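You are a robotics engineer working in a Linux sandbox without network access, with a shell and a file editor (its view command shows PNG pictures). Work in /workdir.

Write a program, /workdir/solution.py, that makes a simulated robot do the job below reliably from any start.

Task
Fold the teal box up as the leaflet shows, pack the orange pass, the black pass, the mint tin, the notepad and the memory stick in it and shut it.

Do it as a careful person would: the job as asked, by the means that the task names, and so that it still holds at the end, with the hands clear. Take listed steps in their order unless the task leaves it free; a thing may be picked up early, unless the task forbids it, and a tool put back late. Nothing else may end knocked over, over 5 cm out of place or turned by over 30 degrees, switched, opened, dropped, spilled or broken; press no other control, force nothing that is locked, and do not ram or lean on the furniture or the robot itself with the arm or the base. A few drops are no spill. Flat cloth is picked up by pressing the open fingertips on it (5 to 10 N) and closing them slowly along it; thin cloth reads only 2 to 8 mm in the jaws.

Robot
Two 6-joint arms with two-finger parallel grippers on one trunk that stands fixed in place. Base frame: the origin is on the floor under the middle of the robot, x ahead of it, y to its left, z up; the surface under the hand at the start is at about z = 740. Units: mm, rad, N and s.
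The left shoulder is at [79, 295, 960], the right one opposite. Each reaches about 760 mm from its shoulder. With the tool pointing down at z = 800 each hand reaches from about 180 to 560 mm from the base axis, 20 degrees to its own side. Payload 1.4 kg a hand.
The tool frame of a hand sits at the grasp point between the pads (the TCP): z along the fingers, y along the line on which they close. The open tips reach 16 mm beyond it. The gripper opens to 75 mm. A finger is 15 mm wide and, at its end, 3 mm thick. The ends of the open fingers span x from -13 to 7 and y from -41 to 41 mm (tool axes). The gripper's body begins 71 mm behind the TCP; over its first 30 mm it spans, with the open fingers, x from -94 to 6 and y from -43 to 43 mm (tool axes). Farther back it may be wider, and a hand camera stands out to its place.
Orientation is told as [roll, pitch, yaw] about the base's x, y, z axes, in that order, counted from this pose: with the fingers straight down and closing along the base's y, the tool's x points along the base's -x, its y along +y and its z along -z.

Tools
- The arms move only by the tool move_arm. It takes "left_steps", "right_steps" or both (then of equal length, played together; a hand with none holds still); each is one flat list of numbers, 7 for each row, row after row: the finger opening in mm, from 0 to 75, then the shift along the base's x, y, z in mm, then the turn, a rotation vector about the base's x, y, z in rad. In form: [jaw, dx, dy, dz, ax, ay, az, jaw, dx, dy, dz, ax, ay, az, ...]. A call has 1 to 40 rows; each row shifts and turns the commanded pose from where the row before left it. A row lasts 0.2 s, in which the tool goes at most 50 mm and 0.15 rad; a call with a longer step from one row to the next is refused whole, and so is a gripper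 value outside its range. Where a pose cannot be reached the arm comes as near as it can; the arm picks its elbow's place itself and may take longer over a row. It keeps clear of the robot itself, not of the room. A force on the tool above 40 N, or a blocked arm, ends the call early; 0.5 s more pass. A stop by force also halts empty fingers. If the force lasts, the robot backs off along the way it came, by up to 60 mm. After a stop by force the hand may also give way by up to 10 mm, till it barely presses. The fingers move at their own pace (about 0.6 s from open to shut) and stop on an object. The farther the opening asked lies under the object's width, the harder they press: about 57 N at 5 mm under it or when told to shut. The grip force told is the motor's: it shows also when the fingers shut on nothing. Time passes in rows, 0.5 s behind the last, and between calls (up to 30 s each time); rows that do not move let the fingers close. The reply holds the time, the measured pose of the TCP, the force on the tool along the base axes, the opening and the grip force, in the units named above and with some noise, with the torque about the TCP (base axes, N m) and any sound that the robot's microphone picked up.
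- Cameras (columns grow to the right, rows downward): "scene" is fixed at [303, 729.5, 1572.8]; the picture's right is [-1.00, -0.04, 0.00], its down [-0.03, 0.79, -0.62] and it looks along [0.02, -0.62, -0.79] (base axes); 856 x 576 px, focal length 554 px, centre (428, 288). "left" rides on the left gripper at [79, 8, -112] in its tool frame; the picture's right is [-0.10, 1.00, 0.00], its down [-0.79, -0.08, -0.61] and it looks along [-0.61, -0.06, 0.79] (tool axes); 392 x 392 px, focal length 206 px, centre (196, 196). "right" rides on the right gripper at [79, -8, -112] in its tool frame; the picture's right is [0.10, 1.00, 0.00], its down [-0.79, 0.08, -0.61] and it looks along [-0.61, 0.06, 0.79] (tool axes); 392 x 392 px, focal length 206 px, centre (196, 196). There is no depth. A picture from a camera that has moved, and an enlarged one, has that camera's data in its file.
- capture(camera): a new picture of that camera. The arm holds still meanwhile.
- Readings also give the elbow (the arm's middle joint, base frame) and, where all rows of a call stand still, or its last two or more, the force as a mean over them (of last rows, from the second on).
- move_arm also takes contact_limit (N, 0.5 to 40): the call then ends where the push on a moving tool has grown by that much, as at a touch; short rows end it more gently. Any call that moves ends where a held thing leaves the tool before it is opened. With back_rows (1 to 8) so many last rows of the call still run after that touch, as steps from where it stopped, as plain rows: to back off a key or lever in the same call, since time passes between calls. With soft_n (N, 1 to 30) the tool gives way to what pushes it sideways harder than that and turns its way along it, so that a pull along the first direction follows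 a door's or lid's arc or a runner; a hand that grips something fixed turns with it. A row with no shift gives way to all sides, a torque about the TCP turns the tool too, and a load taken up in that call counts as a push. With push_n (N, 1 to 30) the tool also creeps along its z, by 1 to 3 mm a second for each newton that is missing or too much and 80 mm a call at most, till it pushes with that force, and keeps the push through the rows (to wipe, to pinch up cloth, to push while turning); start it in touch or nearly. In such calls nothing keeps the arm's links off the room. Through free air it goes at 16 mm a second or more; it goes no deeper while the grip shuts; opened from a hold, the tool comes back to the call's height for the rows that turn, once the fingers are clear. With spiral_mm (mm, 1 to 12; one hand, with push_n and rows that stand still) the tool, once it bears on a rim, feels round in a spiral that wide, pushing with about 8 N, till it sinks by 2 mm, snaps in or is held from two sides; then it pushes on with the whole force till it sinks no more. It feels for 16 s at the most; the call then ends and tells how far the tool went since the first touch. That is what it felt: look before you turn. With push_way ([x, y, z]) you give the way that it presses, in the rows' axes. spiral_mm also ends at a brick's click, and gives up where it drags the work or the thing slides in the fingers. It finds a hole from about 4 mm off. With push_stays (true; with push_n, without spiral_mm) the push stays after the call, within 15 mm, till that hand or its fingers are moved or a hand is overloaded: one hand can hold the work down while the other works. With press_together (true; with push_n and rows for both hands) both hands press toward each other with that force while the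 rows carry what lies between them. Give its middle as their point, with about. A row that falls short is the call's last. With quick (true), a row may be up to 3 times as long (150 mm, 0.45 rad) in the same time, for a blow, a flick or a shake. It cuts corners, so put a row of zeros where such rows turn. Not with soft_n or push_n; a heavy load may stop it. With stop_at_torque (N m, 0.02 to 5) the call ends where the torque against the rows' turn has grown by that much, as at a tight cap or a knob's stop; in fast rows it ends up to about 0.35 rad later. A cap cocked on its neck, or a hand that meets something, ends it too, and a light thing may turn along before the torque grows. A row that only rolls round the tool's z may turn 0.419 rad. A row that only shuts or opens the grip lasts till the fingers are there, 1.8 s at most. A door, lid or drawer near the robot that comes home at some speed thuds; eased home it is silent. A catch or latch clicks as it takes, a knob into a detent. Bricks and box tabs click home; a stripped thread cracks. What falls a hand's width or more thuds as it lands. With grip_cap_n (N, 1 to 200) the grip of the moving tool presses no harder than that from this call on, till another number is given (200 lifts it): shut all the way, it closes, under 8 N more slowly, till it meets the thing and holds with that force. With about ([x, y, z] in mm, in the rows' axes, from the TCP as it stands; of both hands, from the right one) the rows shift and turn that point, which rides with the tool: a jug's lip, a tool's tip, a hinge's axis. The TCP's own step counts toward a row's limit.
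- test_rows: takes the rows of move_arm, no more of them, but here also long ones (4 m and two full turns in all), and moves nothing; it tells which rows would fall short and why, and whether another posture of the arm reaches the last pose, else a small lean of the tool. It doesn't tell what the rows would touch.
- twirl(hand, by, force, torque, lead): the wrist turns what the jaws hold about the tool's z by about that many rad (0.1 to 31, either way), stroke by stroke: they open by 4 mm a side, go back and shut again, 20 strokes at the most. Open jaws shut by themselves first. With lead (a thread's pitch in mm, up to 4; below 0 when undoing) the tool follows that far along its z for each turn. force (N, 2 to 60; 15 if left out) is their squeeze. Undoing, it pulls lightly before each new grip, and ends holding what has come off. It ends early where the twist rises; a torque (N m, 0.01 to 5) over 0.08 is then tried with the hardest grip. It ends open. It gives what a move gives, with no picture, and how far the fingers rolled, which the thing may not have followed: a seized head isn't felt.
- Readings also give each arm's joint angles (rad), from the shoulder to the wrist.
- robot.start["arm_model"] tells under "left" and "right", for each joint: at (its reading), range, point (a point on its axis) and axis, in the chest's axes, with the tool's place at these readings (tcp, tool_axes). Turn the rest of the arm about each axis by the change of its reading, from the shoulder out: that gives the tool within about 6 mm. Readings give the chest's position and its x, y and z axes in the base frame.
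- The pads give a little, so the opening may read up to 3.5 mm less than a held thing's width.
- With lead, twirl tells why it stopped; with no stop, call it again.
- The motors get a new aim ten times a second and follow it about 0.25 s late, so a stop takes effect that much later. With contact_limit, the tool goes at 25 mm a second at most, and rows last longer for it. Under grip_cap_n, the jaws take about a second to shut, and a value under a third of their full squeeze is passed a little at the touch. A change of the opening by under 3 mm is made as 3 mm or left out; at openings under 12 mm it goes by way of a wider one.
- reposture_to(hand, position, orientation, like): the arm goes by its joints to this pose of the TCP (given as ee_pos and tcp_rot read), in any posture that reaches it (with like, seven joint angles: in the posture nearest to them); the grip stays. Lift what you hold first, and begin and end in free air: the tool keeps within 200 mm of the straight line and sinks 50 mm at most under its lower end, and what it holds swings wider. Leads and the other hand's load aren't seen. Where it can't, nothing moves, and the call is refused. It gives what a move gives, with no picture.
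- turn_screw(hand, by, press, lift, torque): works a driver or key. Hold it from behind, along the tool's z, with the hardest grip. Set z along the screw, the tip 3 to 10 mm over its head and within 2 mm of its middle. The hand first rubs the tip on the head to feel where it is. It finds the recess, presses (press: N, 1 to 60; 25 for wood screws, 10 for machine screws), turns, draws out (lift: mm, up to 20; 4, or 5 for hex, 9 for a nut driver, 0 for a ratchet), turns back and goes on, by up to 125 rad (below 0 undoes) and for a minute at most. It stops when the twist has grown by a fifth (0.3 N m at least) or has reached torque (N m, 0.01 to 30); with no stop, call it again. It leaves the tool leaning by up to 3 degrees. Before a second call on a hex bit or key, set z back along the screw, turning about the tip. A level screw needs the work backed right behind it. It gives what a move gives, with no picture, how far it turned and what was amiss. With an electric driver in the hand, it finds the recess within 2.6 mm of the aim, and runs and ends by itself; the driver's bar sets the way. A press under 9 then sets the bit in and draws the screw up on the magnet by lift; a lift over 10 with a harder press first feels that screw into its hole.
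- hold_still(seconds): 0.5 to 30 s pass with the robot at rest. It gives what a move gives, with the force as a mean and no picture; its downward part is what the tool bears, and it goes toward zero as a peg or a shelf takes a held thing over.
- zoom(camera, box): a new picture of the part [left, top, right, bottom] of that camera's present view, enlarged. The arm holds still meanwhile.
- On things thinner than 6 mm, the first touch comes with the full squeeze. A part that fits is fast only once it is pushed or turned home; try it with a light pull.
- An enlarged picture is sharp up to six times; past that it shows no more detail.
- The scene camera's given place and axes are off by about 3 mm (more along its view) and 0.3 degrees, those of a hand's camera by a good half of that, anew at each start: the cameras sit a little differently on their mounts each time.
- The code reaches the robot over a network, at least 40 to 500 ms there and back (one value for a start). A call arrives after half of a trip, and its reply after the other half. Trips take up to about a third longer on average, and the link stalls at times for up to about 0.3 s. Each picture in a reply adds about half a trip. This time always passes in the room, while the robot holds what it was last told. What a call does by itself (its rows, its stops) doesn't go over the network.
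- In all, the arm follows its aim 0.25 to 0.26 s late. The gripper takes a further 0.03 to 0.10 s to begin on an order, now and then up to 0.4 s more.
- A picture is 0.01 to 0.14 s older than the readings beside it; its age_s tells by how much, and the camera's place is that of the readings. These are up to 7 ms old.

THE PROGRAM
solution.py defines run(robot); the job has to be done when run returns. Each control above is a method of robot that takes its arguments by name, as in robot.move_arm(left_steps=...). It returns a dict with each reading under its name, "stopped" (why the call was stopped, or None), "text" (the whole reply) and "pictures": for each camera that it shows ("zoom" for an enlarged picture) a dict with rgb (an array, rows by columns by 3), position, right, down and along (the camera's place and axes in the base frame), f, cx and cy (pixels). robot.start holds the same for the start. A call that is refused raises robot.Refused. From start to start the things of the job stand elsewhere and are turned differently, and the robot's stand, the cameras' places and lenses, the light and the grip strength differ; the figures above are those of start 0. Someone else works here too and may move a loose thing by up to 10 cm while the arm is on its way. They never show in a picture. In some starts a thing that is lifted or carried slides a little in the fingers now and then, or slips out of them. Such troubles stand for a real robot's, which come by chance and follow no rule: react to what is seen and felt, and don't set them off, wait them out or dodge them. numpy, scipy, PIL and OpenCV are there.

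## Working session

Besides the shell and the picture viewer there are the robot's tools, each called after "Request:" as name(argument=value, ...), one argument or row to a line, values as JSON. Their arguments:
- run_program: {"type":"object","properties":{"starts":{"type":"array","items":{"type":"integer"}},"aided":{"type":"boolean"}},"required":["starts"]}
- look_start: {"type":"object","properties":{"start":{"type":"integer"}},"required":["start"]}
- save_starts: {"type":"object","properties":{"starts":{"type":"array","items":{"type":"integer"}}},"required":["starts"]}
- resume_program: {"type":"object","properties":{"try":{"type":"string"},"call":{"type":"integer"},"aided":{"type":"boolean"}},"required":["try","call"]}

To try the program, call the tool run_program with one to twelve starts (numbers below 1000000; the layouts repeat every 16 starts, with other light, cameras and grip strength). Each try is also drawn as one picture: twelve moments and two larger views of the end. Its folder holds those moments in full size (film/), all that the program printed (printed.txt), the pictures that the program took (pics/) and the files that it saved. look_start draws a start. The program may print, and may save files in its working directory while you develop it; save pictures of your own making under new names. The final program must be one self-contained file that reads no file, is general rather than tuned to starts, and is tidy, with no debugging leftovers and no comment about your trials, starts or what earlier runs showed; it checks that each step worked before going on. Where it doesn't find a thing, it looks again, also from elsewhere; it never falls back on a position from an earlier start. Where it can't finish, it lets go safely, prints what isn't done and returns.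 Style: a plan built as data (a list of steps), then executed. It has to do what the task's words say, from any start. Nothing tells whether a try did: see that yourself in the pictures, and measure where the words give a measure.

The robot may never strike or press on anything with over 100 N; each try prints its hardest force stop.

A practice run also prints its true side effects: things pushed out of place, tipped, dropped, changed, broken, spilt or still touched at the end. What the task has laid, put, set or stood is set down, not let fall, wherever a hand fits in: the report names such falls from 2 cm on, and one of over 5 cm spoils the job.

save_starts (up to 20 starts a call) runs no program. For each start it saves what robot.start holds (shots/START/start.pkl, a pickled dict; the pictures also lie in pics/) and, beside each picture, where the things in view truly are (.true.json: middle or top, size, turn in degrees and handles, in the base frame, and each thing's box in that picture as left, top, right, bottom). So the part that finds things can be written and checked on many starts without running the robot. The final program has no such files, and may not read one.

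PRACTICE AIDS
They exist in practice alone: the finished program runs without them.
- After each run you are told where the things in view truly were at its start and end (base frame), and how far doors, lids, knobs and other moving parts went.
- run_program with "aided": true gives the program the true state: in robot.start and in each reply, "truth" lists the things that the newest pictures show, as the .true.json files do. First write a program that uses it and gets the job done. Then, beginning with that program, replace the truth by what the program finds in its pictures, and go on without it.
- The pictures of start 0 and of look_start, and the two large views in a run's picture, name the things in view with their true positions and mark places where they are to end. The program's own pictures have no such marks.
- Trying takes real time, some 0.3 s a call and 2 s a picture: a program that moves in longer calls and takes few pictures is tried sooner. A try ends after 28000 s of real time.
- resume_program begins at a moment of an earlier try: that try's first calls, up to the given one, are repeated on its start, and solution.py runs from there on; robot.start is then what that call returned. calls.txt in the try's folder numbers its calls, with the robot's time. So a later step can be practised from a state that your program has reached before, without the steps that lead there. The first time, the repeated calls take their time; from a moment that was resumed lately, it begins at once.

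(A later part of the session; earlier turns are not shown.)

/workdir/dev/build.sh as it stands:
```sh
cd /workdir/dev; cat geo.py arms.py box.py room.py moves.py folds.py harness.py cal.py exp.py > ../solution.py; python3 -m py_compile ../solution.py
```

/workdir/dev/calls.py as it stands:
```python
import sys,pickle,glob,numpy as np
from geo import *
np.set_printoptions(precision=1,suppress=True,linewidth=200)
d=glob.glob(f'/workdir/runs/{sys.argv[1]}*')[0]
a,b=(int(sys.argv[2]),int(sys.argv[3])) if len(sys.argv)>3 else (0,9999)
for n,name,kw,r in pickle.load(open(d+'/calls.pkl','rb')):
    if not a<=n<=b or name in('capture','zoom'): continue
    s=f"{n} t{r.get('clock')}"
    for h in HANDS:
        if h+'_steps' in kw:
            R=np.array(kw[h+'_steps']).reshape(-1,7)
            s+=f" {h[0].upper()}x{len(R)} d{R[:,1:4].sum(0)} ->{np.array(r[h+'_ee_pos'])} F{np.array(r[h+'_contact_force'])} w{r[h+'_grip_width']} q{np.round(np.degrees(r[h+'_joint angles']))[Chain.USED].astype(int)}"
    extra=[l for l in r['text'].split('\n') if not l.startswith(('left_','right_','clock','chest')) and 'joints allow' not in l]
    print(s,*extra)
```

```bash
cd /workdir && cat dev/room.py dev/moves.py dev/harness.py
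```

```text
# ---------------------------------------------------------------- keeping clear

FINGER_BALLS = np.array([(x, z, r) for z, r, xs in ((13, 2.5, (-3, 3)), (3, 3, (-11, -4, 3)), (-10, 5, (-23, -10, 2)),
                         (-25, 8, (-36, -18, 0)), (-42, 11, (-55, -30, -4)), (-55, 14, (-88, -62, -35, -7))) for x in xs])
HAND_BALLS = np.array([(x, y, -74, 17) for x in (-81, -43, -5) for y in (-52, -18, 18, 52)]
                      + [(-44.5, 0, z, 32) for z in (-105, -140, -175)] + [(-85, 0, -100, 14)]
                      + [(x, 0, -125, 9) for x in (0, 25, 50)] + [(84, 0, -122, 24)])
FINGERS = 2 * len(FINGER_BALLS)
RADII = np.r_[FINGER_BALLS[:, 2], FINGER_BALLS[:, 2], HAND_BALLS[:, 3], 38, 42, [36] * 5, 48]
# The closed fingers' edges: x and half thickness at each z of the tool.
_Z = np.arange(16, -56, -2.0)
FINGER_EDGES = np.array([(x, side * np.interp(-z, (-16, 0, 15, 40, 55), (3, 6, 12, 22, 30)), z) for z in _Z for side in (-1, 1)
                         for x in (6.5, -np.interp(-z, (-16, 0, 20, 40, 55), (6, 18, 38, 60, 100)))])


def posture(arm, poses):
    """For true poses: the joint angles, how far they lie inside their ranges, and the elbow, wrist joint and wrist."""
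    r = poses[..., :3, :3]
    wrist = poses[..., :3, 3] - r @ vec(44.1, 0, 166.3)
    d = wrist - vec(60, 300 * arm.side, 960) - arm.errors[6:9]
    bearing = np.arctan2(d[..., 1], d[..., 0])
    out = np.stack([np.cos(bearing), np.sin(bearing), 0 * bearing], -1)
    across = (np.cross((0, 0, 1), out)[..., None, :] @ r)[..., 0, :]
    pitch = np.arctan2((out * r[..., 2]).sum(-1), r[..., 2, 2]) % (2 * np.pi)
    x, z = np.hypot(d[..., 0], d[..., 1]) - 20 - 74 * np.sin(pitch), d[..., 2] - 74 * np.cos(pitch)
    fold = (x ** 2 + z ** 2 - 264 ** 2 - 252.2 ** 2) / (2 * 264 * 252.2)
    bend = np.arccos(np.clip(fold, -1, 1))
    upper = np.arctan2(x, z) - np.arctan2(252.2 * np.sin(bend), 264 + 252.2 * np.cos(bend))
    q = np.stack([-arm.side * bearing, upper, bend + 0.24, pitch - upper - bend - 0.24,
                  np.pi / 2 + arm.side * np.arcsin(across[..., 2]), -arm.side * np.arctan2(across[..., 0], across[..., 1])], -1)
    low, high = arm.chain.range.T
    inside = np.minimum(q - arm.errors[:6] - low, high - q + arm.errors[:6]).min(-1)
    inside = np.minimum(inside, np.where(fold < 1, bend - 0.45, 0.55 - fold))
    along = lambda angle: out * np.sin(angle)[..., None] + vec(0, 0, 1) * np.cos(angle)[..., None]
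    joint = wrist - 74 * along(pitch)
    return q, inside, (joint - 252.2 * along(upper + bend), joint, wrist, along(pitch + np.pi / 2))


def balls(arm, poses, jaw):
    """The middles of balls that fill the hand and the forearm, and how far the joints lie inside their ranges."""
    x, z, r = FINGER_BALLS.T
    local = np.r_[np.c_[x, jaw / 2 + r, z], np.c_[x, -jaw / 2 - r, z], HAND_BALLS[:, :3]]
    hand = poses[..., None, :3, 3] + local @ np.swapaxes(poses[..., :3, :3], -1, -2)
    _, inside, (elbow, joint, wrist, normal) = posture(arm, poses)
    links = [wrist - 45 * normal] + [joint + (elbow - joint) * k / 6 for k in range(7)]
    return np.concatenate([hand, np.stack(links, -2)], -2), inside


def ordered(arm, point, jaw):
    """The balls where the controller takes the hand to be: it sees the command, which lies beyond a pushing hand."""
    q = posture(arm, point.pose)[0] - arm.errors[:6]
    return balls(arm, arm.chain.forward(q + arm.effort(q, point.push) / Arm.STIFFNESS)[0], jaw)


def apart(a, b):
    """The least gap between two hands' balls, over all their poses."""
    square = (a ** 2).sum(-1)[..., None] + (b ** 2).sum(-1)[..., None, :] - 2 * a @ np.swapaxes(b, -1, -2)
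    return (np.sqrt(np.maximum(square, 0)) - RADII[:, None] - RADII).min()


def off_stand(centres):
    return np.hypot(np.maximum(centres[..., 0] - 140, 0), np.maximum(centres[..., 2] - 880, 0)) - 18 - RADII


class Room:
    """What the hands have to keep clear of. A score of 1 is ample room; below 0 they touch."""

    def __init__(self, box):
        self.box = box
        self.far = np.inf
        self.things = {}

    def score(self, centres, inside, box=None, touched=(), low=False):
        """For each pose of a hand; touched names what its fingers are meant to meet."""
        x, y, z = np.moveaxis(centres, -1, 0)
        shoulder = np.hypot(np.hypot(x - 60, np.abs(y) - 300), np.maximum(np.abs(z - 950) - 50, 0)) - 55
        gaps = (box or self.box).distances(centres) - RADII[:, None]
        for name in touched:
            if name in NAMES:
                gaps[..., :FINGERS, NAMES.index(name)] = np.inf
        table = z - TABLE - RADII
        if low:
            table[..., :FINGERS][..., RADII[:FINGERS] < 6] = np.inf
        small = np.where(RADII < 10, 6.0, 14.0)
        terms = [off_stand(centres) / 25, (shoulder - RADII) / 45, gaps.min(-1) / small, table / small,
                 ((self.far - x) * 0.85 + 0.53 * (z - TABLE) - RADII) / 20]
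        for name, (centre, radius) in self.things.items():
            if name not in touched:
                flat = np.maximum(np.hypot(x - centre[0], y - centre[1]) - radius, 0)
                terms.append((np.hypot(flat, np.maximum(z - TABLE - 20, 0)) - RADII) / small)
        self.terms = [float(inside.min() / 0.3)] + [float(t.min()) for t in terms]
        return np.minimum(np.min(terms, (0, -1)), inside / 0.3)

# ---------------------------------------------------------------- choosing and making moves

class Trouble(Exception):
    """A step can't go on as planned."""


class Stroke:
    """One way for a hand to do something, as named lists of points."""

    def __init__(self, hand, jaw, touched, dislike, **parts):
        self.hand, self.jaw, self.touched, self.dislike = hand, jaw, touched, dislike
        self.__dict__.update(parts)
        self.points = sum(parts.values(), [])
        self.poses = np.array([point.pose for point in self.points])


def grid(*values):
    return itertools.product(*values)


def touching(box, name, r, tip, way):
    """The pose in which the closed fingers, slid back along way from the place tip, just touch a panel."""
    edges = FINGER_EDGES @ r.T
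    origin = tip - r[:, 2] * 16
    origin[2] = tip[2] - edges[:, 2].min()
    panel = inv(box.poses[name])
    d = panel[:3, :3] @ way
    t = (BOUNDS[NAMES.index(name)][:, None] - put(panel, origin + edges)) / np.where(np.abs(d) < 1e-6, 1e-6, d)
    enter, leave = t.min(0).max(1), t.max(0).min(1)
    return pose(origin + way * (leave[enter < leave].max() if (enter < leave).any() else 0), r)


class Hands:
    """Picks among ways to do a thing the one with the most room, and takes the hands there."""

    def __init__(self, body, room):
        self.body, self.room, self.arm = body, room, body.arm

    def rate(self, strokes, keep=40):
        """The best strokes that leave room, each with its balls and its score."""
        for s in strokes:
            s.score = min(posture(self.arm[s.hand], s.poses)[1].min() / 0.3, 1) - s.dislike
        rated = []
        for s in sorted(strokes, key=lambda s: -s.score):
            if s.score < -0.5 or len(rated) >= keep and s.score <= rated[keep - 1].score:
                break
            s.balls, inside = map(np.array, zip(*[balls(self.arm[s.hand], p.pose, p.jaw or s.jaw) for p in s.points]))
            s.room = min(1, *[self.room.score(c, i, p.box, s.touched, True) for c, i, p in zip(s.balls, inside, s.points)])
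            if s.room > 0:
                s.ordered, inside = map(np.array, zip(*[ordered(self.arm[s.hand], p, p.jaw or s.jaw) for p in s.points]))
                s.room = min(s.room, inside.min() / 0.1, off_stand(s.ordered).min() / 12)
            s.score = s.room - s.dislike
            rated = sorted(rated + [s], key=lambda s: -s.score)
        return [s for s in rated[:keep] if s.room > 0]

    def choose(self, works, holds=None, together=False):
        """The best stroke, or the best pair of strokes for the two hands."""
        best = (-np.inf, None)
        for hand in HANDS:
            others = holds and self.rate([s for s in holds if s.hand != hand], 120)
            for work in self.rate([s for s in works if s.hand == hand]):
                if holds is None:
                    best = max(best, (work.score, work), key=lambda b: b[0])
                for hold in others or ():
                    if min(work.room, hold.room) - work.dislike - hold.dislike > best[0]:
                        when = slice(None) if together else 3
                        room = min(work.room, hold.room, apart(work.balls, hold.balls[when]) / 40)
                        room = min(room, (apart(work.ordered, hold.ordered[when]) - 15) / 25) if room > 0 else room
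                        if room > 0:
                            best = max(best, (room - work.dislike - hold.dislike, (work, hold)), key=lambda b: b[0])
        if best[1] is None:
            raise Trouble("no room for the hands")
        say("choose", round(best[0], 2), *[f"{s.hand} {np.array(getattr(s, 'tag', 0)).round()} {s.room:.2f}" for s in (best[1] if holds else [best[1]])])
        return best[1]

    def route(self, hand, start, goal, jaw, other):
        """The best way from one pose to another, past the other hand's balls, and its score."""
        arm = self.arm[hand]
        ends = posture(arm, np.array([start, goal]))[0]
        count = int(max(np.abs(ends[1] - ends[0]).max() / 0.12, np.linalg.norm(gap(start, goal)[:3]) / 30)) + 1
        t = np.linspace(0, 1, count + 1)
        line = np.array([pose(arm.errors[6:9]) @ arm.chain.forward(ends[0] + k * (ends[1] - ends[0]))[0] for k in t])
        line[0], line[-1] = start, goal
        best = (-np.inf, None)
        for k, (back, aside, up) in enumerate(DETOURS):
            path = line.copy()
            path[:, :3, 3] += np.minimum(1.3 * np.sin(np.pi * t), 1)[:, None] * vec(-back, aside * arm.side, up)
            centres, inside = balls(arm, path, jaw)
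            room = np.minimum(self.room.score(centres, inside), [apart(c, other) / 40 for c in centres])
            wanted = min(1, room[0], room[-1])
            best = max(best, (room.min() - 0.03 * k, list(path[1:])), key=lambda b: b[0])
            if room.min() > wanted - 0.1:
                break
        return best

    def arrive(self, goals, jaws=None):
        """Takes the hands to these poses, one after the other, by way of their resting places where that is safer."""
        jaws = {hand: arm.jaw for hand, arm in self.arm.items()} | (jaws or {})
        direct = list(goals.items())
        plans = [direct, direct[::-1]] + [[(hand, PARK[hand])] + order for order in (direct, direct[::-1]) for hand in goals]
        best = (-np.inf, None)
        for plan in plans[::len(goals) % 2 + 1]:
            where, legs = {hand: arm.goal for hand, arm in self.arm.items()}, []
            for hand, goal in plan:
                other = HANDS[hand == "left"]
                blocking = balls(self.arm[other], where[other], max(jaws[other], self.arm[other].jaw))[0]
                legs.append((*self.route(hand, where[hand], goal, max(jaws[hand], self.arm[hand].jaw), blocking), hand))
                where[hand] = goal
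            best = max(best, (min(leg[0] for leg in legs) - 0.05 * len(legs), legs), key=lambda b: b[0])
            if best[0] > 0.5:
                break
        if best[0] < 0.3: say("route", round(best[0], 2))
        for _, path, hand in best[1]:
            self.arm[hand].trim = np.zeros(6)
            self.follow(hand, [Point(step, pace=48, jaw=jaws[hand]) for step in path])

    def alone(self, work):
        """Takes one hand to the start of its stroke and the other out of the way."""
        other = HANDS[work.hand == "left"]
        away = {other: PARK[other]} if np.linalg.norm(gap(self.arm[other].goal, PARK[other])[:3]) > 30 else {}
        self.arrive(away | {work.hand: work.poses[0]}, {work.hand: work.jaw})

    @staticmethod
    def must(stopped):
        if stopped:
            raise Trouble(f"the arm was stopped ({stopped})")

    def follow(self, hand, points, **options):
        self.must(self.body.go(hand, *points, **options))

    def lag(self, hand):
        arm = self.arm[hand]
        return put(arm.goal, TIP) - put(arm.now(), TIP)

    def trace(self, hand, point, within=np.inf):
        """Goes to a point, and makes up for what the fingertips fell short along its way."""
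        for _ in range(5):
            self.follow(hand, [point])
            short = self.lag(hand) @ point.way
            if np.isfinite(within) and short < within:
                break
            self.arm[hand].trim[:3] += point.way * np.clip(0.8 * short, -5, 8)
            if short < within:
                break
        return short

    def retreat(self):
        """Takes the pushes off and lifts both hands clear, after a step went wrong."""
        for hand, arm in sorted(self.arm.items(), key=lambda item: -item[1].push[2]):
            arm.trim = np.zeros(6)
            self.body.go(hand, Point(arm.goal), Point(arm.goal).hover(110))
        for hand in HANDS:
            self.body.anchor(hand)

    def relax(self, hand, points):
        self.arm[hand].trim = np.zeros(6)
        self.follow(hand, points)


DETOURS = [(0, 0, 0), (0, 0, 50), (40, 0, 100), (0, 90, 40), (40, 90, 110), (60, 0, 170), (50, 180, 90), (80, 120, 190)]

import pickle, os, sys, time, traceback
np.set_printoptions(precision=1, suppress=True, linewidth=220)
SHORT={'left side':'Ls','right side':'Rs','left front ear':'Lf','right front ear':'Rf','left back ear':'Lb','right back ear':'Rb','front wall':'F','wall top':'T','inner wall':'I','back wall':'B','lid':'Lid','left lid wing':'Lw','right lid wing':'Rw','lid flap':'Fl'}
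class Spy:
    """dev wrapper: counts calls, logs"""
    def __init__(self, robot, n=0):
        self.r=robot; self.n=n; self.start=robot.start; self.Refused=robot.Refused; self.truth=robot.start.get('truth'); self.log=[]
    def __getattr__(self, name):
        def call(**kw):
            self.n+=1
            r=getattr(self.r,name)(**kw)
            self.truth=r.get('truth',self.truth)
            self.log.append((self.n,name,kw,{k:v for k,v in r.items() if k!='pictures'}))
            for k,p in r.get('pictures',{}).items():
                cv2.imwrite(f'm_{self.n}_{k}.jpg',np.asarray(p['rgb'])[...,::-1])
            return r
        return call
    def __getstate__(self): return {}
    def __setstate__(self,s): pass
SPY=None
LOG=None
def say(*a):
    print(f'[{SPY.n}]',*a,file=LOG,flush=True)
def tstate():
    if not SPY.truth: return ''
    T={t['name']:t for t in SPY.truth}; b=T.get('teal box')
    return (f"box {b['centre']} y{b['yaw']:.0f} t{b['tilt']} " if b else '')+' '.join(f"{s}{T['teal box '+n]['now']:.0f}" for n,s in SHORT.items() if 'teal box '+n in T)
import types
def _mod():
    m=types.ModuleType('solmod'); sys.modules['solmod']=m
    for n,c in list(globals().items()):
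        if isinstance(c,type) and c.__module__ in ('<run_path>','solution','solmod','__main__'): c.__module__='solmod'; setattr(m,n,c)
def checkpoint(name,state):
    pickle.dump((SPY.n,state),open(f'ck_{name}.pkl','wb')); say('CHECKPOINT',name)
def begin(robot,resume=None):
    global SPY,LOG
    LOG=open('log.txt','w'); _mod()
    SPY=Spy(robot)
    if resume:
        SPY.n,state=pickle.load(open('/workdir/runs/'+resume,'rb'))
        return state
def snap(body,centre,size=170):
    c=SPY.scene; d=np.asarray(centre)-c.pose[:3,3]; x,y=c.project(np.asarray(centre,float)); s=size*c.f/(d@c.pose[:3,2])
    return body.look('scene',[float(v) for v in (max(0,x-1.45*s),max(0,y-s),min(856,x+1.45*s),min(576,y+s))])
def true_flat(truth):
    LOCAL={'teal box':(0,0),'teal box lid flap':(0,317.7),'teal box lid':(0,144.5),'teal box right lid wing':(102,231.2),'teal box left lid wing':(-102,231.2),'teal box left side':(-106.6,0),'teal box right side':(106.6,0),'teal box left back ear':(-133.8,88.3),'teal box right back ear':(133.8,88.3),'teal box left front ear':(-133.8,-88.3),'teal box right front ear':(133.8,-88.3),'teal box back wall':(0,91.7),'teal box front wall':(0,-91.7),'teal box wall top':(0,-145),'teal box inner wall':(0,-151.7)}
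    T={t['name']:t for t in truth}
    ok=[n for n in T if n in LOCAL and abs(T[n].get('pivot',T[n].get('centre'))[2]-741.5)<1.6]
    if len(ok)<3: return flat_pose(*T['teal box']['centre'][:2],np.radians(T['teal box']['yaw']))
    A=np.array([LOCAL[n] for n in ok]); B=np.array([T[n].get('pivot',T[n].get('centre'))[:2] for n in ok])
    a,b=A-A.mean(0),B-B.mean(0)
    yaw=np.arctan2((a[:,0]*b[:,1]-a[:,1]*b[:,0]).sum(),(a*b).sum())
    return flat_pose(*(B.mean(0)-rot((0,0,yaw))[:2,:2]@A.mean(0)),yaw)
def run(robot):
    try:
        main(robot)
    except Exception:
        LOG.write(''.join(traceback.format_exc().splitlines(True)[-6:])); print('EXC')
    finally:
        pickle.dump(SPY.log,open('calls.pkl','wb')); LOG.close()
def tangle(name):
    T={t['name']:t for t in SPY.truth}
    return T.get('teal box '+name,{}).get('now')
def report(hands,name,hand):
    a=hands.arm[hand]
    say(*[f'{SHORT[n]}={tangle(n)}' for n in CHAINS.get(name,[name])],'tip',put(inv(hands.room.box.frame)@a.now(),TIP).round(),'lag',hands.lag(hand),'trim',a.trim[:3].round(),'F',a.force.round())
def from_truth(hands,look=True):
    if look: snap(hands.body,put(hands.room.box.frame,(0,60,20)),230)
    T={t['name']:t for t in SPY.truth}
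    ang={n:T['teal box '+n]['now'] for n in NAMES if 'teal box '+n in T}
    box=hands.room.box.folded(ang); local=Box(np.eye(4),box.angles)
    A=[local.creases[n][:2,3] for n in ang]; B=[T['teal box '+n]['pivot'][:2] for n in ang]
    if 'teal box' in T: A.append((0,0)); B.append(T['teal box']['centre'][:2])
    A,B=np.array(A),np.array(B); frame=box.frame
    if len(A)>2:
        a,b=A-A.mean(0),B-B.mean(0)
        yaw=np.arctan2((a[:,0]*b[:,1]-a[:,1]*b[:,0]).sum(),(a*b).sum())
        frame=flat_pose(*(B.mean(0)-rot((0,0,yaw))[:2,:2]@A.mean(0)),yaw)
    hands.room.box=Box(frame,box.angles); say('TRUTH',tstate()) if look else None
```

```bash
cd /workdir && cat dev/folds.py
```

```text
# ---------------------------------------------------------------- folding

CHAINS = {"front wall": ("front wall", "wall top", "inner wall"), "back wall": ("back wall", "lid")}


def standing(point, r):
    """The pose in which the closed fingers stand on a point."""
    return at(point + UP * (16 * r[2, 2] - (FINGER_EDGES @ r[2]).min()), r)


def holds(hands, name, spots, states, push, drag=0.0):
    """Ways to press on a flat panel with the closed fingertips while the box goes through some states."""
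    strokes = []
    for (hand, arm), (x, y, dislike) in grid(hands.arm.items(), spots):
        places = np.array([put(state.poses[name], (x, y, CARD / 2)) for state in states])
        ways = [FREE] + [unit(step) for step in np.diff(places, axis=0)]
        for yaw, (lean, toward) in grid((-90, -45, 0, 45, 90), [(0, 0)] + list(grid((18, 34), (-70, -25, 25, 70)))):
            press = [Point(standing(p, tool(bearing(arm, p) + yaw, lean, bearing(arm, p) + toward)), push + drag * way, 8, state, way)
                     for p, way, state in zip(places, ways, states)]
            first, last = press[0], press[-1]
            strokes.append(Stroke(hand, 0, [name], dislike + lean / 400, come=[first.hover(), first.clear(9 * UP), first.clear(FREE, 3)],
                                  press=press, leave=[last.clear(FREE, 8), last.clear(9 * UP), last.hover()]))
            strokes[-1].tag = (x, y, yaw, lean, toward)
    return strokes


def pin_spots(name, load, place):
    """Spots on a flat panel from which a press holds it against a lifting load at a place (the panel's axes)."""
    low, high = BOUNDS[NAMES.index(name), :, :2]
    spots = []
    for spot in grid(*[np.linspace(a + 30, b - 30, 4) for a, b in zip(low, high)]):
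        centre = (24 * vec(*spot) - load * place[:2]) / (24 - load)
        margin = min((centre - low).min(), (high - centre).min())
        if margin > 10:
            spots.append((*spot, max(0, 35 - margin) / 150))
    return spots


def for_both(strokes):
    both = [copy.copy(s) for s in strokes for _ in HANDS]
    for s, hand in zip(both, itertools.cycle(HANDS)):
        s.hand = hand
    return both


def leaning(crease, yaw, out, along):
    """The tool turned by yaw in a level crease's axes, its fingers swung outward and along the crease (degrees)."""
    return crease[:3, :3] @ rot((0, -np.radians(out), 0)) @ rot((np.radians(along), 0, 0)) @ tool(yaw)


def take_hold(hands, work, hold):
    hands.arrive({s.hand: s.poses[0] for s in (hold, work)}, {s.hand: s.jaw for s in (hold, work)})
    hands.must(hands.body.move({hold.hand: hold.come[1:] + hold.press[:1], work.hand: work.come[1:]}))


def let_go(hands, work, hold):
    hands.relax(work.hand, work.leave)
    hands.relax(hold.hand, hold.leave)


class Straddle:
    """Open fingers over a short panel: one stands on its parent, back from the crease, the other moves the panel."""

    def __init__(self, box, name, yaw, lean, along):
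        self.box, self.name, self.yaw, self.lean, self.along = box, name, yaw, lean, along
        self.length = LENGTH[name]

    def point(self, back, swing, width, angle=None, press=22.0, thrust=0.0, squeeze=0.0, twist=0.0):
        crease = self.box.creases[self.name]
        r = rot(UP * np.radians(twist)) @ leaning(crease, self.yaw, swing, self.lean)
        heel = vec(-6 * np.sign(r[2, 0]) * bool(self.lean), -np.sign(r[:, 1] @ crease[:3, 0]) * (width / 2 + 3), 16)
        return Point(at(put(crease, (-back - 3, self.along, CARD / 2)), r, heel), -press * UP - thrust * crease[:3, 0], 8,
                     self.box if angle is None else self.box.folded({self.name: angle}), None, width - squeeze)

    def land(self, back, width):
        first = self.point(back, -3.5, width)
        return [first.clear(8 * UP), first.clear(FREE, 3), first]

    def pry(self, width):
        """Lifts the flat panel by the grip of one pad on its edge."""
        return [self.point(9, swing, width, swing + 6, thrust=3, squeeze=7) for swing in np.linspace(-3, 27, 7)]

    def erect(self):
        """Shuts the jaws on the lifted edge. Their wriggling lets it slide up the pad."""
        start = 13 + self.length * np.cos(np.radians(self.box.angles[self.name]))
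        widths = np.r_[start - vec(0, 0, 0, 1, 1, 2, 3, 4, 5, 6), np.arange(start - 9, 14, -4)]
        return [self.point(12, -2, width, 60, thrust=2, squeeze=6, twist=twist)
                for width, twist in zip(widths, itertools.cycle((0, 0, 7, 0, -7, 0, 7, 0, -7, 0, 7, 0, -7, 0)))]

    def over(self, back, angle):
        """The point at which the moving finger has pushed the panel past upright to an angle."""
        a = np.radians(angle)
        arc = np.degrees(np.arctan2(0.65 * back * np.sin(a) - CARD * np.cos(a), back + 0.65 * back * np.cos(a)))
        swing = min(angle - 90, 30, arc if angle > 130 else 90)
        width = (CARD / 2 * (1 + np.cos(a)) + back * np.sin(a)) / np.sin(a - np.radians(swing))
        return self.point(back, swing, width, angle, squeeze=2)

    def release(self, back, swing, width, jaw):
        opening = [self.point(back, swing, w, press=16) for w in np.linspace(width, jaw, int(jaw - width) // 9 + 2)[1:]]
        return opening + opening[-1:] + [opening[-1].clear(FREE, 8), opening[-1].clear(8 * UP)]


def fold_strokes(box, name, peak):
    strokes, jaw = [], LENGTH[name] + 22
    touched = [n for n in NAMES if name in (n, PANELS[n][0])] + [PANELS[name][0]]
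    for yaw, lean, along in grid((-90, 90), (-12, 0, 12), (-40, 0, 40)):
        hand = Straddle(box, name, yaw, lean, along)
        land = hand.land(9, jaw)
        turn = [hand.pry(jaw - 13)[-1], hand.over(12, 120), hand.over(44, 125), hand.over(44, peak)]
        strokes.append(Stroke(None, jaw, touched, abs(lean) / 30 + abs(along) / 1000, come=[land[0].hover(), land[0], land[2]], turn=turn,
                              leave=[hand.point(44, 5, 75, 70).hover(80)]))
        strokes[-1].straddle, strokes[-1].tag = hand, (yaw, lean, along)
    return for_both(strokes)


def fold(hands, name, peak):
    """Folds a short panel with one hand, in three strokes."""
    work = hands.choose(fold_strokes(hands.room.box, name, peak))
    hand, arm, fingers = work.hand, hands.arm[work.hand], work.straddle
    def rep(what):
        t = inv(fingers.box.creases[name]) @ arm.now()
        s = np.sign(t[0, 1])
        say(what, tangle(name), 'w', arm.width, 'G', hands.body.reply[hand+'_grip_force'], 'a', np.degrees(np.arctan2(t[0, 2], -t[2, 2])).round(), 'in', put(t, (0, -s * arm.width / 2, 16)).round(),
            'F', arm.force.round(), tstate()[5:17],tstate()[26:30])

    hands.alone(work)
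    for _ in range(6):
        rest = fingers.box.angles[name]
        if rest < 7:
            grip = fingers.point(9, -3.5, fingers.length + 9, thrust=3, squeeze=8)
            hands.follow(hand, fingers.land(9, work.jaw) + [grip] * 4, grip_cap_n=15)
            rep('grip')
            hands.follow(hand, fingers.pry(arm.width))
            rep('pry')
            hands.follow(hand, fingers.release(9, 27, arm.width, work.jaw))
        elif rest < 52:
            hands.follow(hand, fingers.land(12, work.jaw) + fingers.erect(), grip_cap_n=14)
            rep('erect')
            hands.follow(hand, [fingers.point(12, swing, arm.width, squeeze=6) for swing in np.linspace(0, 30, 7)])
            rep('turn')
            hands.follow(hand, fingers.release(12, 30, arm.width, work.jaw))
        else:
            back = min(46, 66 - fingers.length * np.cos(np.radians(rest)))
            over = [fingers.over(back, angle) for angle in np.arange(peak, 89, -6)]
            closing = [fingers.point(back, 0, width, squeeze=1) for width in np.arange(70, back + 2, -5)]
            hands.follow(hand, fingers.land(back, 75) + closing + over[::-1] + over[:1] * 2, grip_cap_n=18)
            rep('over')
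            hands.follow(hand, over[1::2] + fingers.release(back, 0, back + 2, 75))
        from_truth(hands, False); fingers.box = hands.room.box
        if fingers.box.angles[name] > rest_after(peak) - 5:
            break
    hands.follow(hand, [Point(arm.goal).hover(90)])


def sweep_strokes(box, name, target):
    """Ways to push an upright ear round."""
    strokes = []
    states = [box.folded({name: angle}) for angle in np.r_[np.linspace(box.angles[name], target - 10, 7), target]]
    top = np.sign(box.poses[name][2, 1]) * 10
    for yaw, (lean, toward) in grid(range(0, 360, 45), [(0, 0)] + list(grid((18,), range(0, 360, 45)))):
        r = box.frame[:3, :3] @ tool(yaw, lean, toward)
        sweep = [Point(touching(state, name, r, put(state.poses[name], (40, top, 0)), -state.poses[name][:3, 2]),
                       state.poses[name][:3, 2] * moment(box, name, state.angles[name]) / 40, 6, state, state.poses[name][:3, 2]) for state in states]
        first, last = sweep[0].clear(-12 * sweep[0].way), sweep[-3].clear(-22 * sweep[-3].way)
        strokes.append(Stroke(None, 0, [name], lean / 150, come=[first.hover(85), first], sweep=sweep, leave=[sweep[-3].clear(FREE), last, last.hover(85)]))
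        strokes[-1].tag = (yaw, lean, toward)
    return for_both(strokes)


def sweep(hands, name, target):
    box = hands.room.box
    states = [box, box.folded({name: target})]
    work, hold = hands.choose(sweep_strokes(box, name, target), holds(hands, "floor", pin_spots("floor", 0, FREE), states, -14 * UP))
    take_hold(hands, work, hold)
    hands.follow(work.hand, work.sweep[:-2])
    hands.trace(work.hand, work.sweep[-2])
    report(hands, name, work.hand)
    hands.trace(work.hand, work.sweep[-1], 1)
    report(hands, name, work.hand)
    let_go(hands, work, hold)
    hands.room.box = sprung(box, states[-1])


def slide(hands, frame):
    """Slides the box to another place with one hand pressed on its floor and the other on its lid."""
    box = hands.room.box
    middle = pose((0, 110, 0))
    states = [box] + [Box(step @ inv(middle), box.angles) for step in between(box.frame @ middle, frame @ middle, 40, 0.2, 2)]
    pair = hands.choose(holds(hands, "floor", list(grid((-30, 30), (-40, 20), [0])), states, -8 * UP, 4),
                        holds(hands, "lid", list(grid((60, 120), (-30, 30), [0])), states, -8 * UP, 4), together=True)
    hands.arrive({s.hand: s.poses[0] for s in pair}, dict.fromkeys(HANDS, 0))
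    hands.must(hands.body.move({s.hand: s.come[1:] + s.press[:1] for s in pair}))
    hands.must(hands.body.move({s.hand: s.press[1:] for s in pair}))
    hands.must(hands.body.move({s.hand: s.leave for s in pair}))
    hands.room.box = states[-1]
```

Request:
resume_program(
  try="runs/035_start0",
  call=132,
  aided=true,
)

```text
start 0: the program ran to its end; ended at 521 s after 37 calls; force stops 0; side effects: none; picture: runs/036_start0/film.png
truly, at the start (base frame, mm): teal box middle [365.0, -128.0, 741.0], turned -2.0 degrees; orange pass middle [271.0, -389.0, 748.0], turned -129.0 degrees; teal box inside top [365.0, -126.0, 743.0], turned -2.0 degrees; black pass middle [449.0, -418.0, 748.0], turned 164.0 degrees; mint tin middle [298.0, 353.0, 749.0], turned -4.0 degrees; notepad middle [403.0, 476.0, 749.0], turned -64.0 degrees; memory stick middle [384.0, 349.0, 749.0], turned 103.0 degrees; teal box lid flap middle [379.0, 212.0, 741.0], turned to 0.0 degrees (shut 90.0, open 0.0); teal box lid middle [374.0, 104.0, 741.0], turned to 0.0 degrees (shut 90.0, open 0.0); teal box right lid wing middle [497.0, 102.0, 741.0], turned to 0.0 degrees (shut 90.0, open 0.0); teal box left lid wing middle [252.0, 112.0, 741.0], turned to 0.0 degrees (shut 90.0, open 0.0); teal box left side middle [232.0, -122.0, 741.0], turned to 0.0 degrees (shut 90.0, open 0.0); teal box left back ear middle [237.0, -5.0, 741.0], turned to 0.0 degrees (shut 90.0, open 0.0); teal box back wall middle [370.0, -9.0, 741.0], turned to -0.0 degrees (shut 90.0, open 0.0); teal box left front ear middle [227.0, -239.0, 741.0], turned to -0.0 degrees (shut 90.0, open 0.0); teal box right back ear middle [502.0, -16.0, 741.0], turned to 0.0 degrees (shut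 90.0, open 0.0)
truly, at the end (base frame, mm): teal box middle [389.0, -110.0, 742.0], turned -6.0 degrees; orange pass middle [271.0, -389.0, 748.0], turned -129.0 degrees; teal box inside top [389.0, -109.0, 743.0], turned -6.0 degrees; black pass middle [449.0, -418.0, 748.0], turned 164.0 degrees; mint tin middle [298.0, 353.0, 749.0], turned -4.0 degrees; notepad middle [403.0, 476.0, 749.0], turned -64.0 degrees; memory stick middle [384.0, 349.0, 749.0], turned 103.0 degrees; teal box right back ear middle [493.0, -22.0, 778.0], turned to 69.2 degrees (shut 90.0, open 0.0); teal box left front ear middle [261.0, -215.0, 766.0], turned to 6.3 degrees (shut 90.0, open 0.0); teal box left side middle [270.0, -98.0, 765.0], turned to 61.8 degrees (shut 90.0, open 0.0); teal box back wall middle [400.0, 7.0, 741.0], turned to -0.0 degrees (shut 90.0, open 0.0); teal box front wall middle [377.0, -228.0, 742.0], turned to 0.0 degrees (shut 90.0, open 0.0); teal box right side middle [507.0, -122.0, 765.0], turned to 61.2 degrees (shut 90.0, open 0.0); teal box wall top middle [374.0, -258.0, 742.0], turned to 0.0 degrees (shut 90.0, open 0.0); teal box right lid wing middle [515.0, 113.0, 762.0], turned to 84.8 degrees (shut 90.0, open 0.0); teal box inner wall middle [371.0, -287.0, 742.0], turned to 0.0 degrees (shut 90.0, open 0.0)
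truly, parts that move: teal box lid flap turns from 90 (shut) to 0 (open) degrees: 0 at the start, 0 to 162.7 on the way, 86.8 at the end; teal box lid turns from 90 (shut) to 0 (open) degrees: 0 at the start, 0 to 0.1 on the way, 0 at the end; teal box right lid wing turns from 90 (shut) to 0 (open) degrees: 0 at the start, 0 to 162.9 on the way, 84.8 at the end; teal box left lid wing turns from 90 (shut) to 0 (open) degrees: 0 at the start, 0 to 161.2 on the way, 87 at the end; teal box left side turns from 90 (shut) to 0 (open) degrees: 0 at the start, 0 to 126.8 on the way, 61.8 at the end; teal box left back ear turns from 90 (shut) to 0 (open) degrees: 0 at the start, 0 to 140.5 on the way, 71.4 at the end; teal box back wall turns from 90 (shut) to 0 (open) degrees: -0 at the start, -0.1 to -0 on the way, -0 at the end; teal box left front ear turns from 90 (shut) to 0 (open) degrees: -0 at the start, -0 to 6.3 on the way, 6.3 at the end
```

```bash
cd /workdir && sh dev/lg.sh 220; cat dev/lg.sh dev/pics.py dev/load.py
```

```text
/workdir/runs/036_start0
[132] choose 0.52 right [ 90  18 135] 0.72 left [ 26.  62.  45.  18. -25.] 1.00
[132] route 0.22
[137] Lf=6.3 tip [-90. -64.  51.] lag [ 1.9 -4.4  0.1] trim [ 2. -3.  1.] F [-2. -1.  0.]
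[138] Lf=6.3 tip [-97. -63.  49.] lag [4.7 0.9 0.1] trim [ 2. -3.  1.] F [1. 0. 0.]
[141] TRUTH box [388.0, -110.0, 742.0] y-6 t0 Ls68 Rs70 Lf6 Lb0 Rb0 F0 T0 I0 B0
[141] CHECKPOINT 141
[141] choose 0.95 right [270   0   0] 0.99 left [-77.  62. -45.   0.   0.] 1.00
[146] Rf=134.7 tip [ 90. -67.  50.] lag [-5.2 -1.4 -2.2] trim [-2. -2.  1.] F [-4. -2.  0.]
[147] Rf=139.2 tip [ 93. -64.  49.] lag [-4.1  1.7 -2.6] trim [-2. -2.  1.] F [-7. -3.  1.]
[150] TRUTH box [388.0, -110.0, 742.0] y-6 t0 Ls68 Rs67 Rf72 Lb0 F0 T0 I0 B0 Lw87
[150] CHECKPOINT 150
[150] choose 0.85 left [270  18 270] 1.00 right [ 77. -62.  90.   0.   0.] 1.00
[155] Lb=131.3 tip [-92.  70.  51.] lag [ 5.2 -2.1 -0.1] trim [1. 1. 0.] F [-1.  2.  1.]
[156] Lb=140.5 tip [-96.  64.  48.] lag [ 4.3 -2.2  0.5] trim [1. 1. 0.] F [-1.  2.  1.]
[159] TRUTH box [388.0, -110.0, 742.0] y-6 t0 Ls62 Rs67 Rf72 Lb71 F0 T0 I0 B-0 Lw87
[159] CHECKPOINT 159
[159] choose -0.13 left [ 90  18 315] 0.03 right [-77. -62. -90.   0.   0.] 1.00
[165] Rb=128.5 tip [91. 67. 53.] lag [-1.7  1.  -1.9] trim [-0.  1.  0.] F [-3.  3.  0.]
[166] Rb=135.1 tip [95. 63. 51.] lag [-2.1 -0.7 -2.2] trim [-0.  1.  0.] F [-8.  6. -0.]
[169] TRUTH box [389.0, -110.0, 742.0] y-6 t0 Ls62 Rs61 Lf6 Rb69 F0 T0 I0 B-0 Rw85
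[169] CHECKPOINT 169
d=$(ls -d /workdir/runs/* | tail -1); echo $d; cut -c1-${1:-230} $d/log.txt
import sys,glob,os
from tools import *
d=glob.glob(f'/workdir/runs/{sys.argv[1]}*')[0]
a=int(sys.argv[2]); b=int(sys.argv[3]) if len(sys.argv)>3 else 9999
cols=int(sys.argv[4]) if len(sys.argv)>4 else 3
kinds=sys.argv[5].split(',') if len(sys.argv)>5 else ['zoom','scene','left','right']
ims=[]
for f in sorted(glob.glob(d+'/m_*.jpg'),key=lambda f:int(os.path.basename(f).split('_')[1])):
    _,n,k=os.path.basename(f)[:-4].split('_')
    if a<=int(n)<=b and k in kinds:
        im=np.array(Image.open(f).convert('RGB')); im=(255*(im/255.)**.7).astype('u1')
        im=cv2.resize(im,(int(im.shape[1]*340/im.shape[0]),340),interpolation=cv2.INTER_AREA); cv2.putText(im,n,(3,18),0,.6,(255,0,0),2); ims.append(im)
sheet(ims[:12],'/tmp/a.png',cols); print(len(ims))
import sys,pickle,types,glob,json,time
import numpy as np
PARTS=open('/workdir/dev/build.sh').read().split('cat ')[1].split(' >')[0].split()
m=types.ModuleType('solmod'); sys.modules['solmod']=m
exec(compile(''.join(open('/workdir/dev/'+p).read() for p in PARTS),'/workdir/solution.py','exec'),m.__dict__)
m.say=lambda *a: print(*a)
globals().update({k:v for k,v in m.__dict__.items() if not k.startswith('__')})
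from tools import sheet
np.set_printoptions(precision=1,suppress=True,linewidth=200)
```

```bash
cd /workdir/dev && python pics.py 036 130 200 2 zoom && python calls.py 036 132 142 | cut -c1-260
```

```text
4
133 t416.3 Lx9 d[  34.9 -259.6  -22.3] ->[414.9 -45.8 830. ] F[ 1.7  0.2 -1.3] w42.1 q[38 49 70 45 80 38]
134 t421.1 Rx20 d[ -28.1  235.2 -155.1] ->[ 232.6 -229.2  841.8] F[ 0.6  0.8 -2.7] w0.0 q[ 21   4 134  53  74 -71]
135 t424.0 Lx11 d[ -35.5   42.8 -126.9] ->[413.1 -44.9 757.6] F[-0.3  0.6 15.8] w0.0 q[38 56 74 34 81 38] Rx11 d[ -3.7  -0.5 -61.7] ->[ 229.5 -229.1  782. ] F[1.2 0.1 1.7] w0.0 q[ 21  15 140  37  74 -70]
136 t428.6 Rx20 d[76.7 43.3 29.4] ->[ 303.9 -188.   810.1] F[-3.2 -1.6  0.4] w0.0 q[ 23  24 117  49  73 -69]
137 t430.1 Rx4 d[-4.7 17.1 -3.1] ->[ 300.3 -170.7  806.8] F[-1.5 -1.1  0.4] w0.0 q[ 26  25 116  48  73 -66]
138 t431.1 Rx2 d[-8.6  0.7 -3. ] ->[ 293.5 -169.3  805.1] F[0.7 0.3 0.3] w0.0 q[ 27  25 117  48  73 -65]
139 t432.9 Rx6 d[ 21.3 -47.3  41.8] ->[ 309.8 -215.4  842.7] F[-1.3  0.2 -2.6] w0.0 q[ 18  19 115  57  75 -73]
140 t435.1 Lx8 d[ 37.1 -40.6 133.9] ->[417.9 -47.8 830. ] F[-0.8  0.7 -1.4] w0.0 q[38 50 69 45 80 38]
142 t443.4 Rx24 d[198.8 -35.2  -8.4] ->[ 510.6 -249.1  839.1] F[0.5 0.  0.6] w0.0 q[ 2 50 65 70 92 91]
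```

View /workdir/runs/036_start0/film.png

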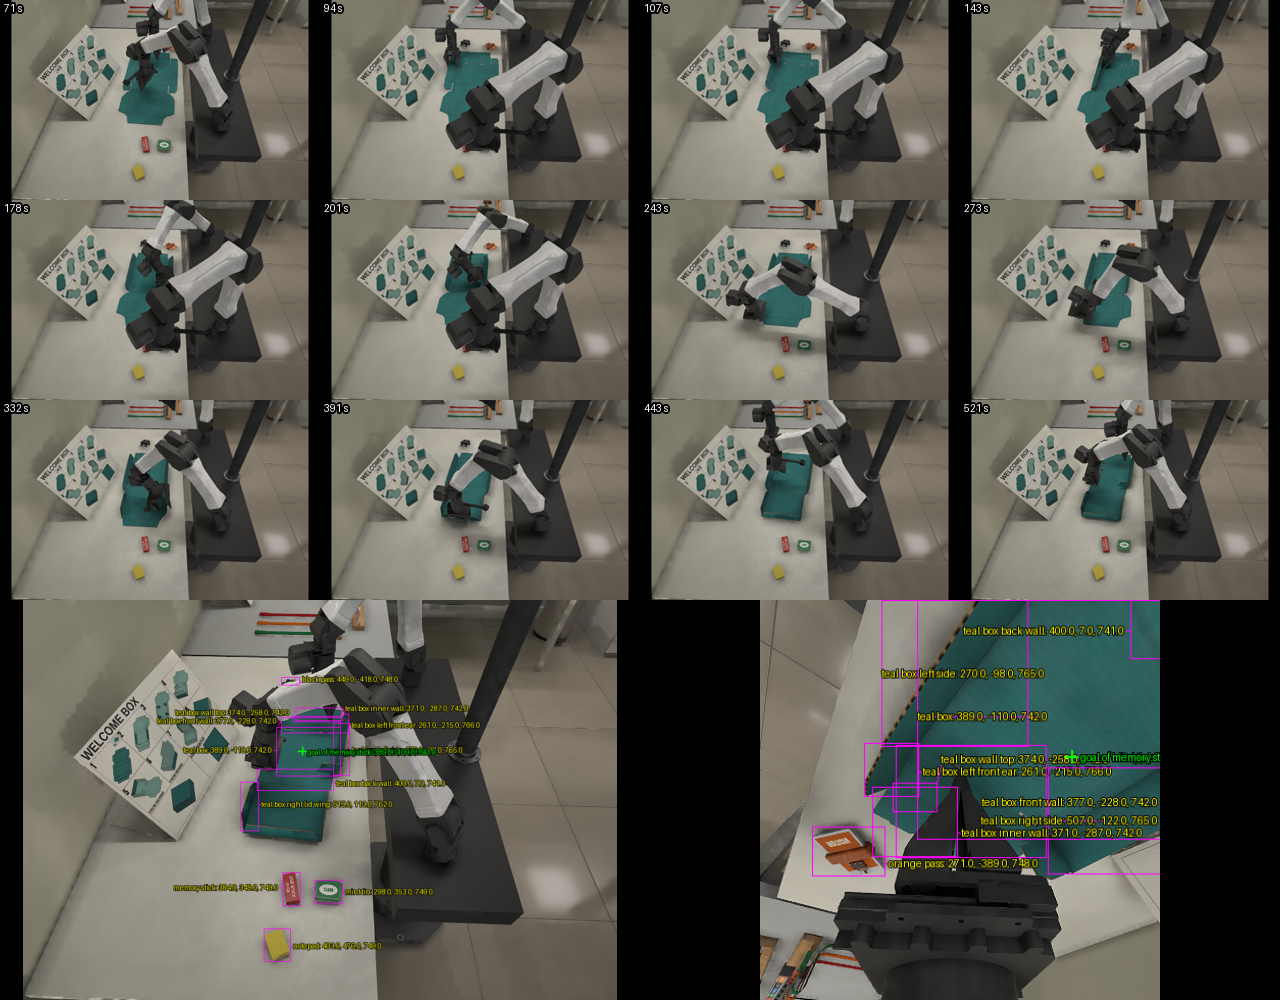

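```bash
cd /workdir; head -30 runs/034_start0/log.txt | cut -c1-150; echo; head -16 runs/035_start0/log.txt | cut -c1-150; cat dev/tools.py
```

```text
[47] choose 0.58 right [-90   0 -40  42] 0.62
[50] grip 0.1 w 60.8 G 16.0 a -3.0 in [-10. -36.   6.] F [ 2. -2. 21.] 386.0, -125.  y-2
[51] turn 34.9 w 58.0 G 8.3 a 28.0 in [ -6. -37.   5.] F [ 4. -2. 23.] 386.0, -125.  y-2
[52] rest 12.3 w 71.3 G 0.0 a 27.0 in [ -9. -40.  11.] F [-4. -0. -0.] 386.0, -125.  y-2
[53] grip 12.8 w 62.3 G 15.2 a -2.0 in [-11. -37.   5.] F [ 6. -2. 23.] 387.0, -125.  y-2
[54] STOP stopped in row 10 (right hand): the force on the tool passed its limit at 40 N (the readings are from after the stop); the commanded pose is
[54] TROUBLE the arm was stopped (stopped in row 10 (right hand): the force on the tool passed its limit at 40 N (the readings are from after the stop
[57] anchor left [ 0.1  0.  -0.1] 
[58] anchor right [0.  0.3 0.2] 
[59] TRUTH box [378.0, -121.0, 742.0] y-3 t0 Ls0 Rs30 Lf0 Rf0 Rb0 F0 T-0 I-0 B-0
[59] choose 0.9 right [-90   0 -40  42] 0.94
[61] grip 30.4 w 55.1 G 9.7 a -2.0 in [-11. -38.   5.] F [ 3. -2. 21.] 379.0, -121.  y-3
[62] turn 80.8 w 39.2 G 8.7 a 44.0 in [ -3. -38.   8.] F [ 4. -0. 18.] 375.0, -120.  y-4
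[63] rest 40.2 w 71.3 G 0.0 a 43.0 in [ -7. -41.  13.] F [ 2. -0. -4.] 374.0, -120.  y-4
[64] grip 70.6 w 16.9 G 2.6 a -6.0 in [ -8. -37.   5.] F [-1. -2. 22.] 375.0, -120.  y-4
[65] turn 132.9 w 2.2 G 56.5 a 43.0 in [-10. -39.   3.] F [ 0. -1. 21.] 375.0, -120.  y-4
[66] rest 70.7 w 71.6 G 0.0 a 42.0 in [ -6. -39.  12.] F [ 1. -0. -0.] 375.0, -120.  y-4
[68] TRUTH box [375.0, -120.0, 742.0] y-4 t0 Ls0 Rs71 Lf0 Rf-0 Rb0 F0 T-0 I-0 B-0
[68] CHECKPOINT 68
[68] choose 0.29 right [-90   0   0  30] 0.49
[71] grip 0.6 w 58.3 G 8.4 a -2.0 in [-6.  3.  2.] F [-8.  1. 20.] 374.0, -120.  y-4
[72] turn 0.2 w 54.0 G 0.2 a 26.0 in [-14.  -1.   5.] F [-8. -2. 17.] 389.0, -119.  y-4
[73] rest 0.2 w 71.6 G 0.0 a 27.0 in [-11.   0.  10.] F [-2. -2. -0.] 388.0, -119.  y-4
[74] grip -0.0 w 52.6 G 0.1 a -2.0 in [-7.  3.  2.] F [-6.  1. 20.] 387.0, -119.  y-4
[75] turn -0.0 w 18.4 G 0.0 a 25.0 in [-21.  -2.   5.] F [ 2.  1. 16.] 407.0, -117.  y-4
[76] rest 0.0 w 71.3 G 0.0 a 30.0 in [-12.   1.   9.] F [-1. -1. -2.] 405.0, -117.  y-4
[77] grip -0.0 w 41.4 G 1.3 a -3.0 in [-7.  4.  2.] F [-3.  1. 18.] 404.0, -117.  y-4
[78] turn -0.0 w 2.9 G 0.1 a 28.0 in [-4.  2.  6.] F [ 1.  3. 14.] 403.0, -117.  y-4
[79] rest -0.0 w 71.6 G 0.0 a 30.0 in [-8. -0. 10.] F [ 1. -0. -1.] 403.0, -117.  y-4
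[81] TRUTH box [403.0, -117.0, 742.0] y-4 t0 Ls-0 Rs70 Lf0 Lb0 F0 T-0 I-0 B0 Lw0

[47] choose 0.56 right [-90  12 -40] 1.00
[50] grip 0.0 w 56.2 G 11.4 a -3.0 in [ -3. -29.   7.] F [ 6. -2. 22.] 387.0, -124.  y-2
[51] pry 32.9 w 51.5 G 6.8 a 30.0 in [  0. -29.   8.] F [ 6. -2. 18.] 387.0, -124.  y-2
[53] erect 20.9 w 48.6 G 7.2 a 0.0 in [ -7. -29.   8.] F [ 2. -1. 20.] 379.0, -126.  y-2
[54] turn 51.9 w 47.5 G 11.4 a 32.0 in [ -6. -29.   7.] F [ 2. -1. 20.] 379.0, -126.  y-2
[56] erect 56.8 w 32.0 G 5.8 a 0.0 in [ -5. -31.   7.] F [ 1. -2. 21.] 381.0, -123.  y-5
[57] turn 93.8 w 26.3 G 0.1 a 32.0 in [ -5. -32.   7.] F [ 2. -2. 18.] 381.0, -123.  y-5
[59] erect 85.7 w 14.0 G 9.1 a -5.0 in [-13. -30.   7.] F [ 3. -3. 22.] 380.0, -123.  y-5
[60] turn 120.7 w 9.0 G 3.4 a 31.0 in [-11. -32.   6.] F [-0. -2. 19.] 380.0, -123.  y-5
[62] over 128.4 w 28.4 G 2.5 a 32.0 in [-37. -32.   6.] F [-1. -2. 19.] 381.0, -123.  y-5
[64] over 129.3 w 31.0 G 1.2 a 32.0 in [-41. -33.   6.] F [-1. -0. 18.] 379.0, -122.  y-5
[67] TRUTH box [377.0, -121.0, 742.0] y-5 t0 Ls0 Rs71 Lf0 Rf0 Rb0 F0 T-0 I-0 B-0
[67] CHECKPOINT 67
[67] choose 0.56 right [-90   0 -40] 0.60
[69] grip 0.0 w 59.0 G 5.4 a -3.0 in [ -3. -38.   3.] F [-3.  2. 22.] 375.0, -121.  y-5
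[70] pry 33.3 w 54.0 G 7.5 a 29.0 in [  1. -38.   5.] F [-7. -0. 20.] 375.0, -121.  y-5
import pickle, json, sys
from geo import *
from PIL import Image
np.set_printoptions(precision=2,suppress=True,linewidth=200)
LOCAL={'teal box':(0,0),'teal box lid flap':(0,317.7),'teal box lid':(0,144.5),'teal box right lid wing':(102,231.2),'teal box left lid wing':(-102,231.2),'teal box left side':(-106.6,0),'teal box right side':(106.6,0),'teal box left back ear':(-133.8,88.3),'teal box right back ear':(133.8,88.3),'teal box left front ear':(-133.8,-88.3),'teal box right front ear':(133.8,-88.3),'teal box back wall':(0,91.7),'teal box front wall':(0,-91.7),'teal box wall top':(0,-145),'teal box inner wall':(0,-151.7)}
def true_flat(truths):
    T={t['name']:t for tr in truths for t in tr}
    A=np.array([LOCAL[n] for n in T if n in LOCAL]); B=np.array([T[n].get('pivot',T[n].get('centre'))[:2] for n in T if n in LOCAL])
    a,b=A-A.mean(0),B-B.mean(0)
    yaw=np.arctan2((a[:,0]*b[:,1]-a[:,1]*b[:,0]).sum(),(a*b).sum())
    t=B.mean(0)-rot((0,0,yaw))[:2,:2]@A.mean(0)
    return flat_pose(*t,yaw)
def sheet(ims,path,cols=4):
    h=max(i.shape[0] for i in ims); w=max(i.shape[1] for i in ims)
    rows=(len(ims)+cols-1)//cols; out=np.zeros((rows*h,cols*w,3),'u1')
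    for k,i in enumerate(ims): out[k//cols*h:k//cols*h+i.shape[0],k%cols*w:k%cols*w+i.shape[1]]=i
    Image.fromarray(out).save(path)
```

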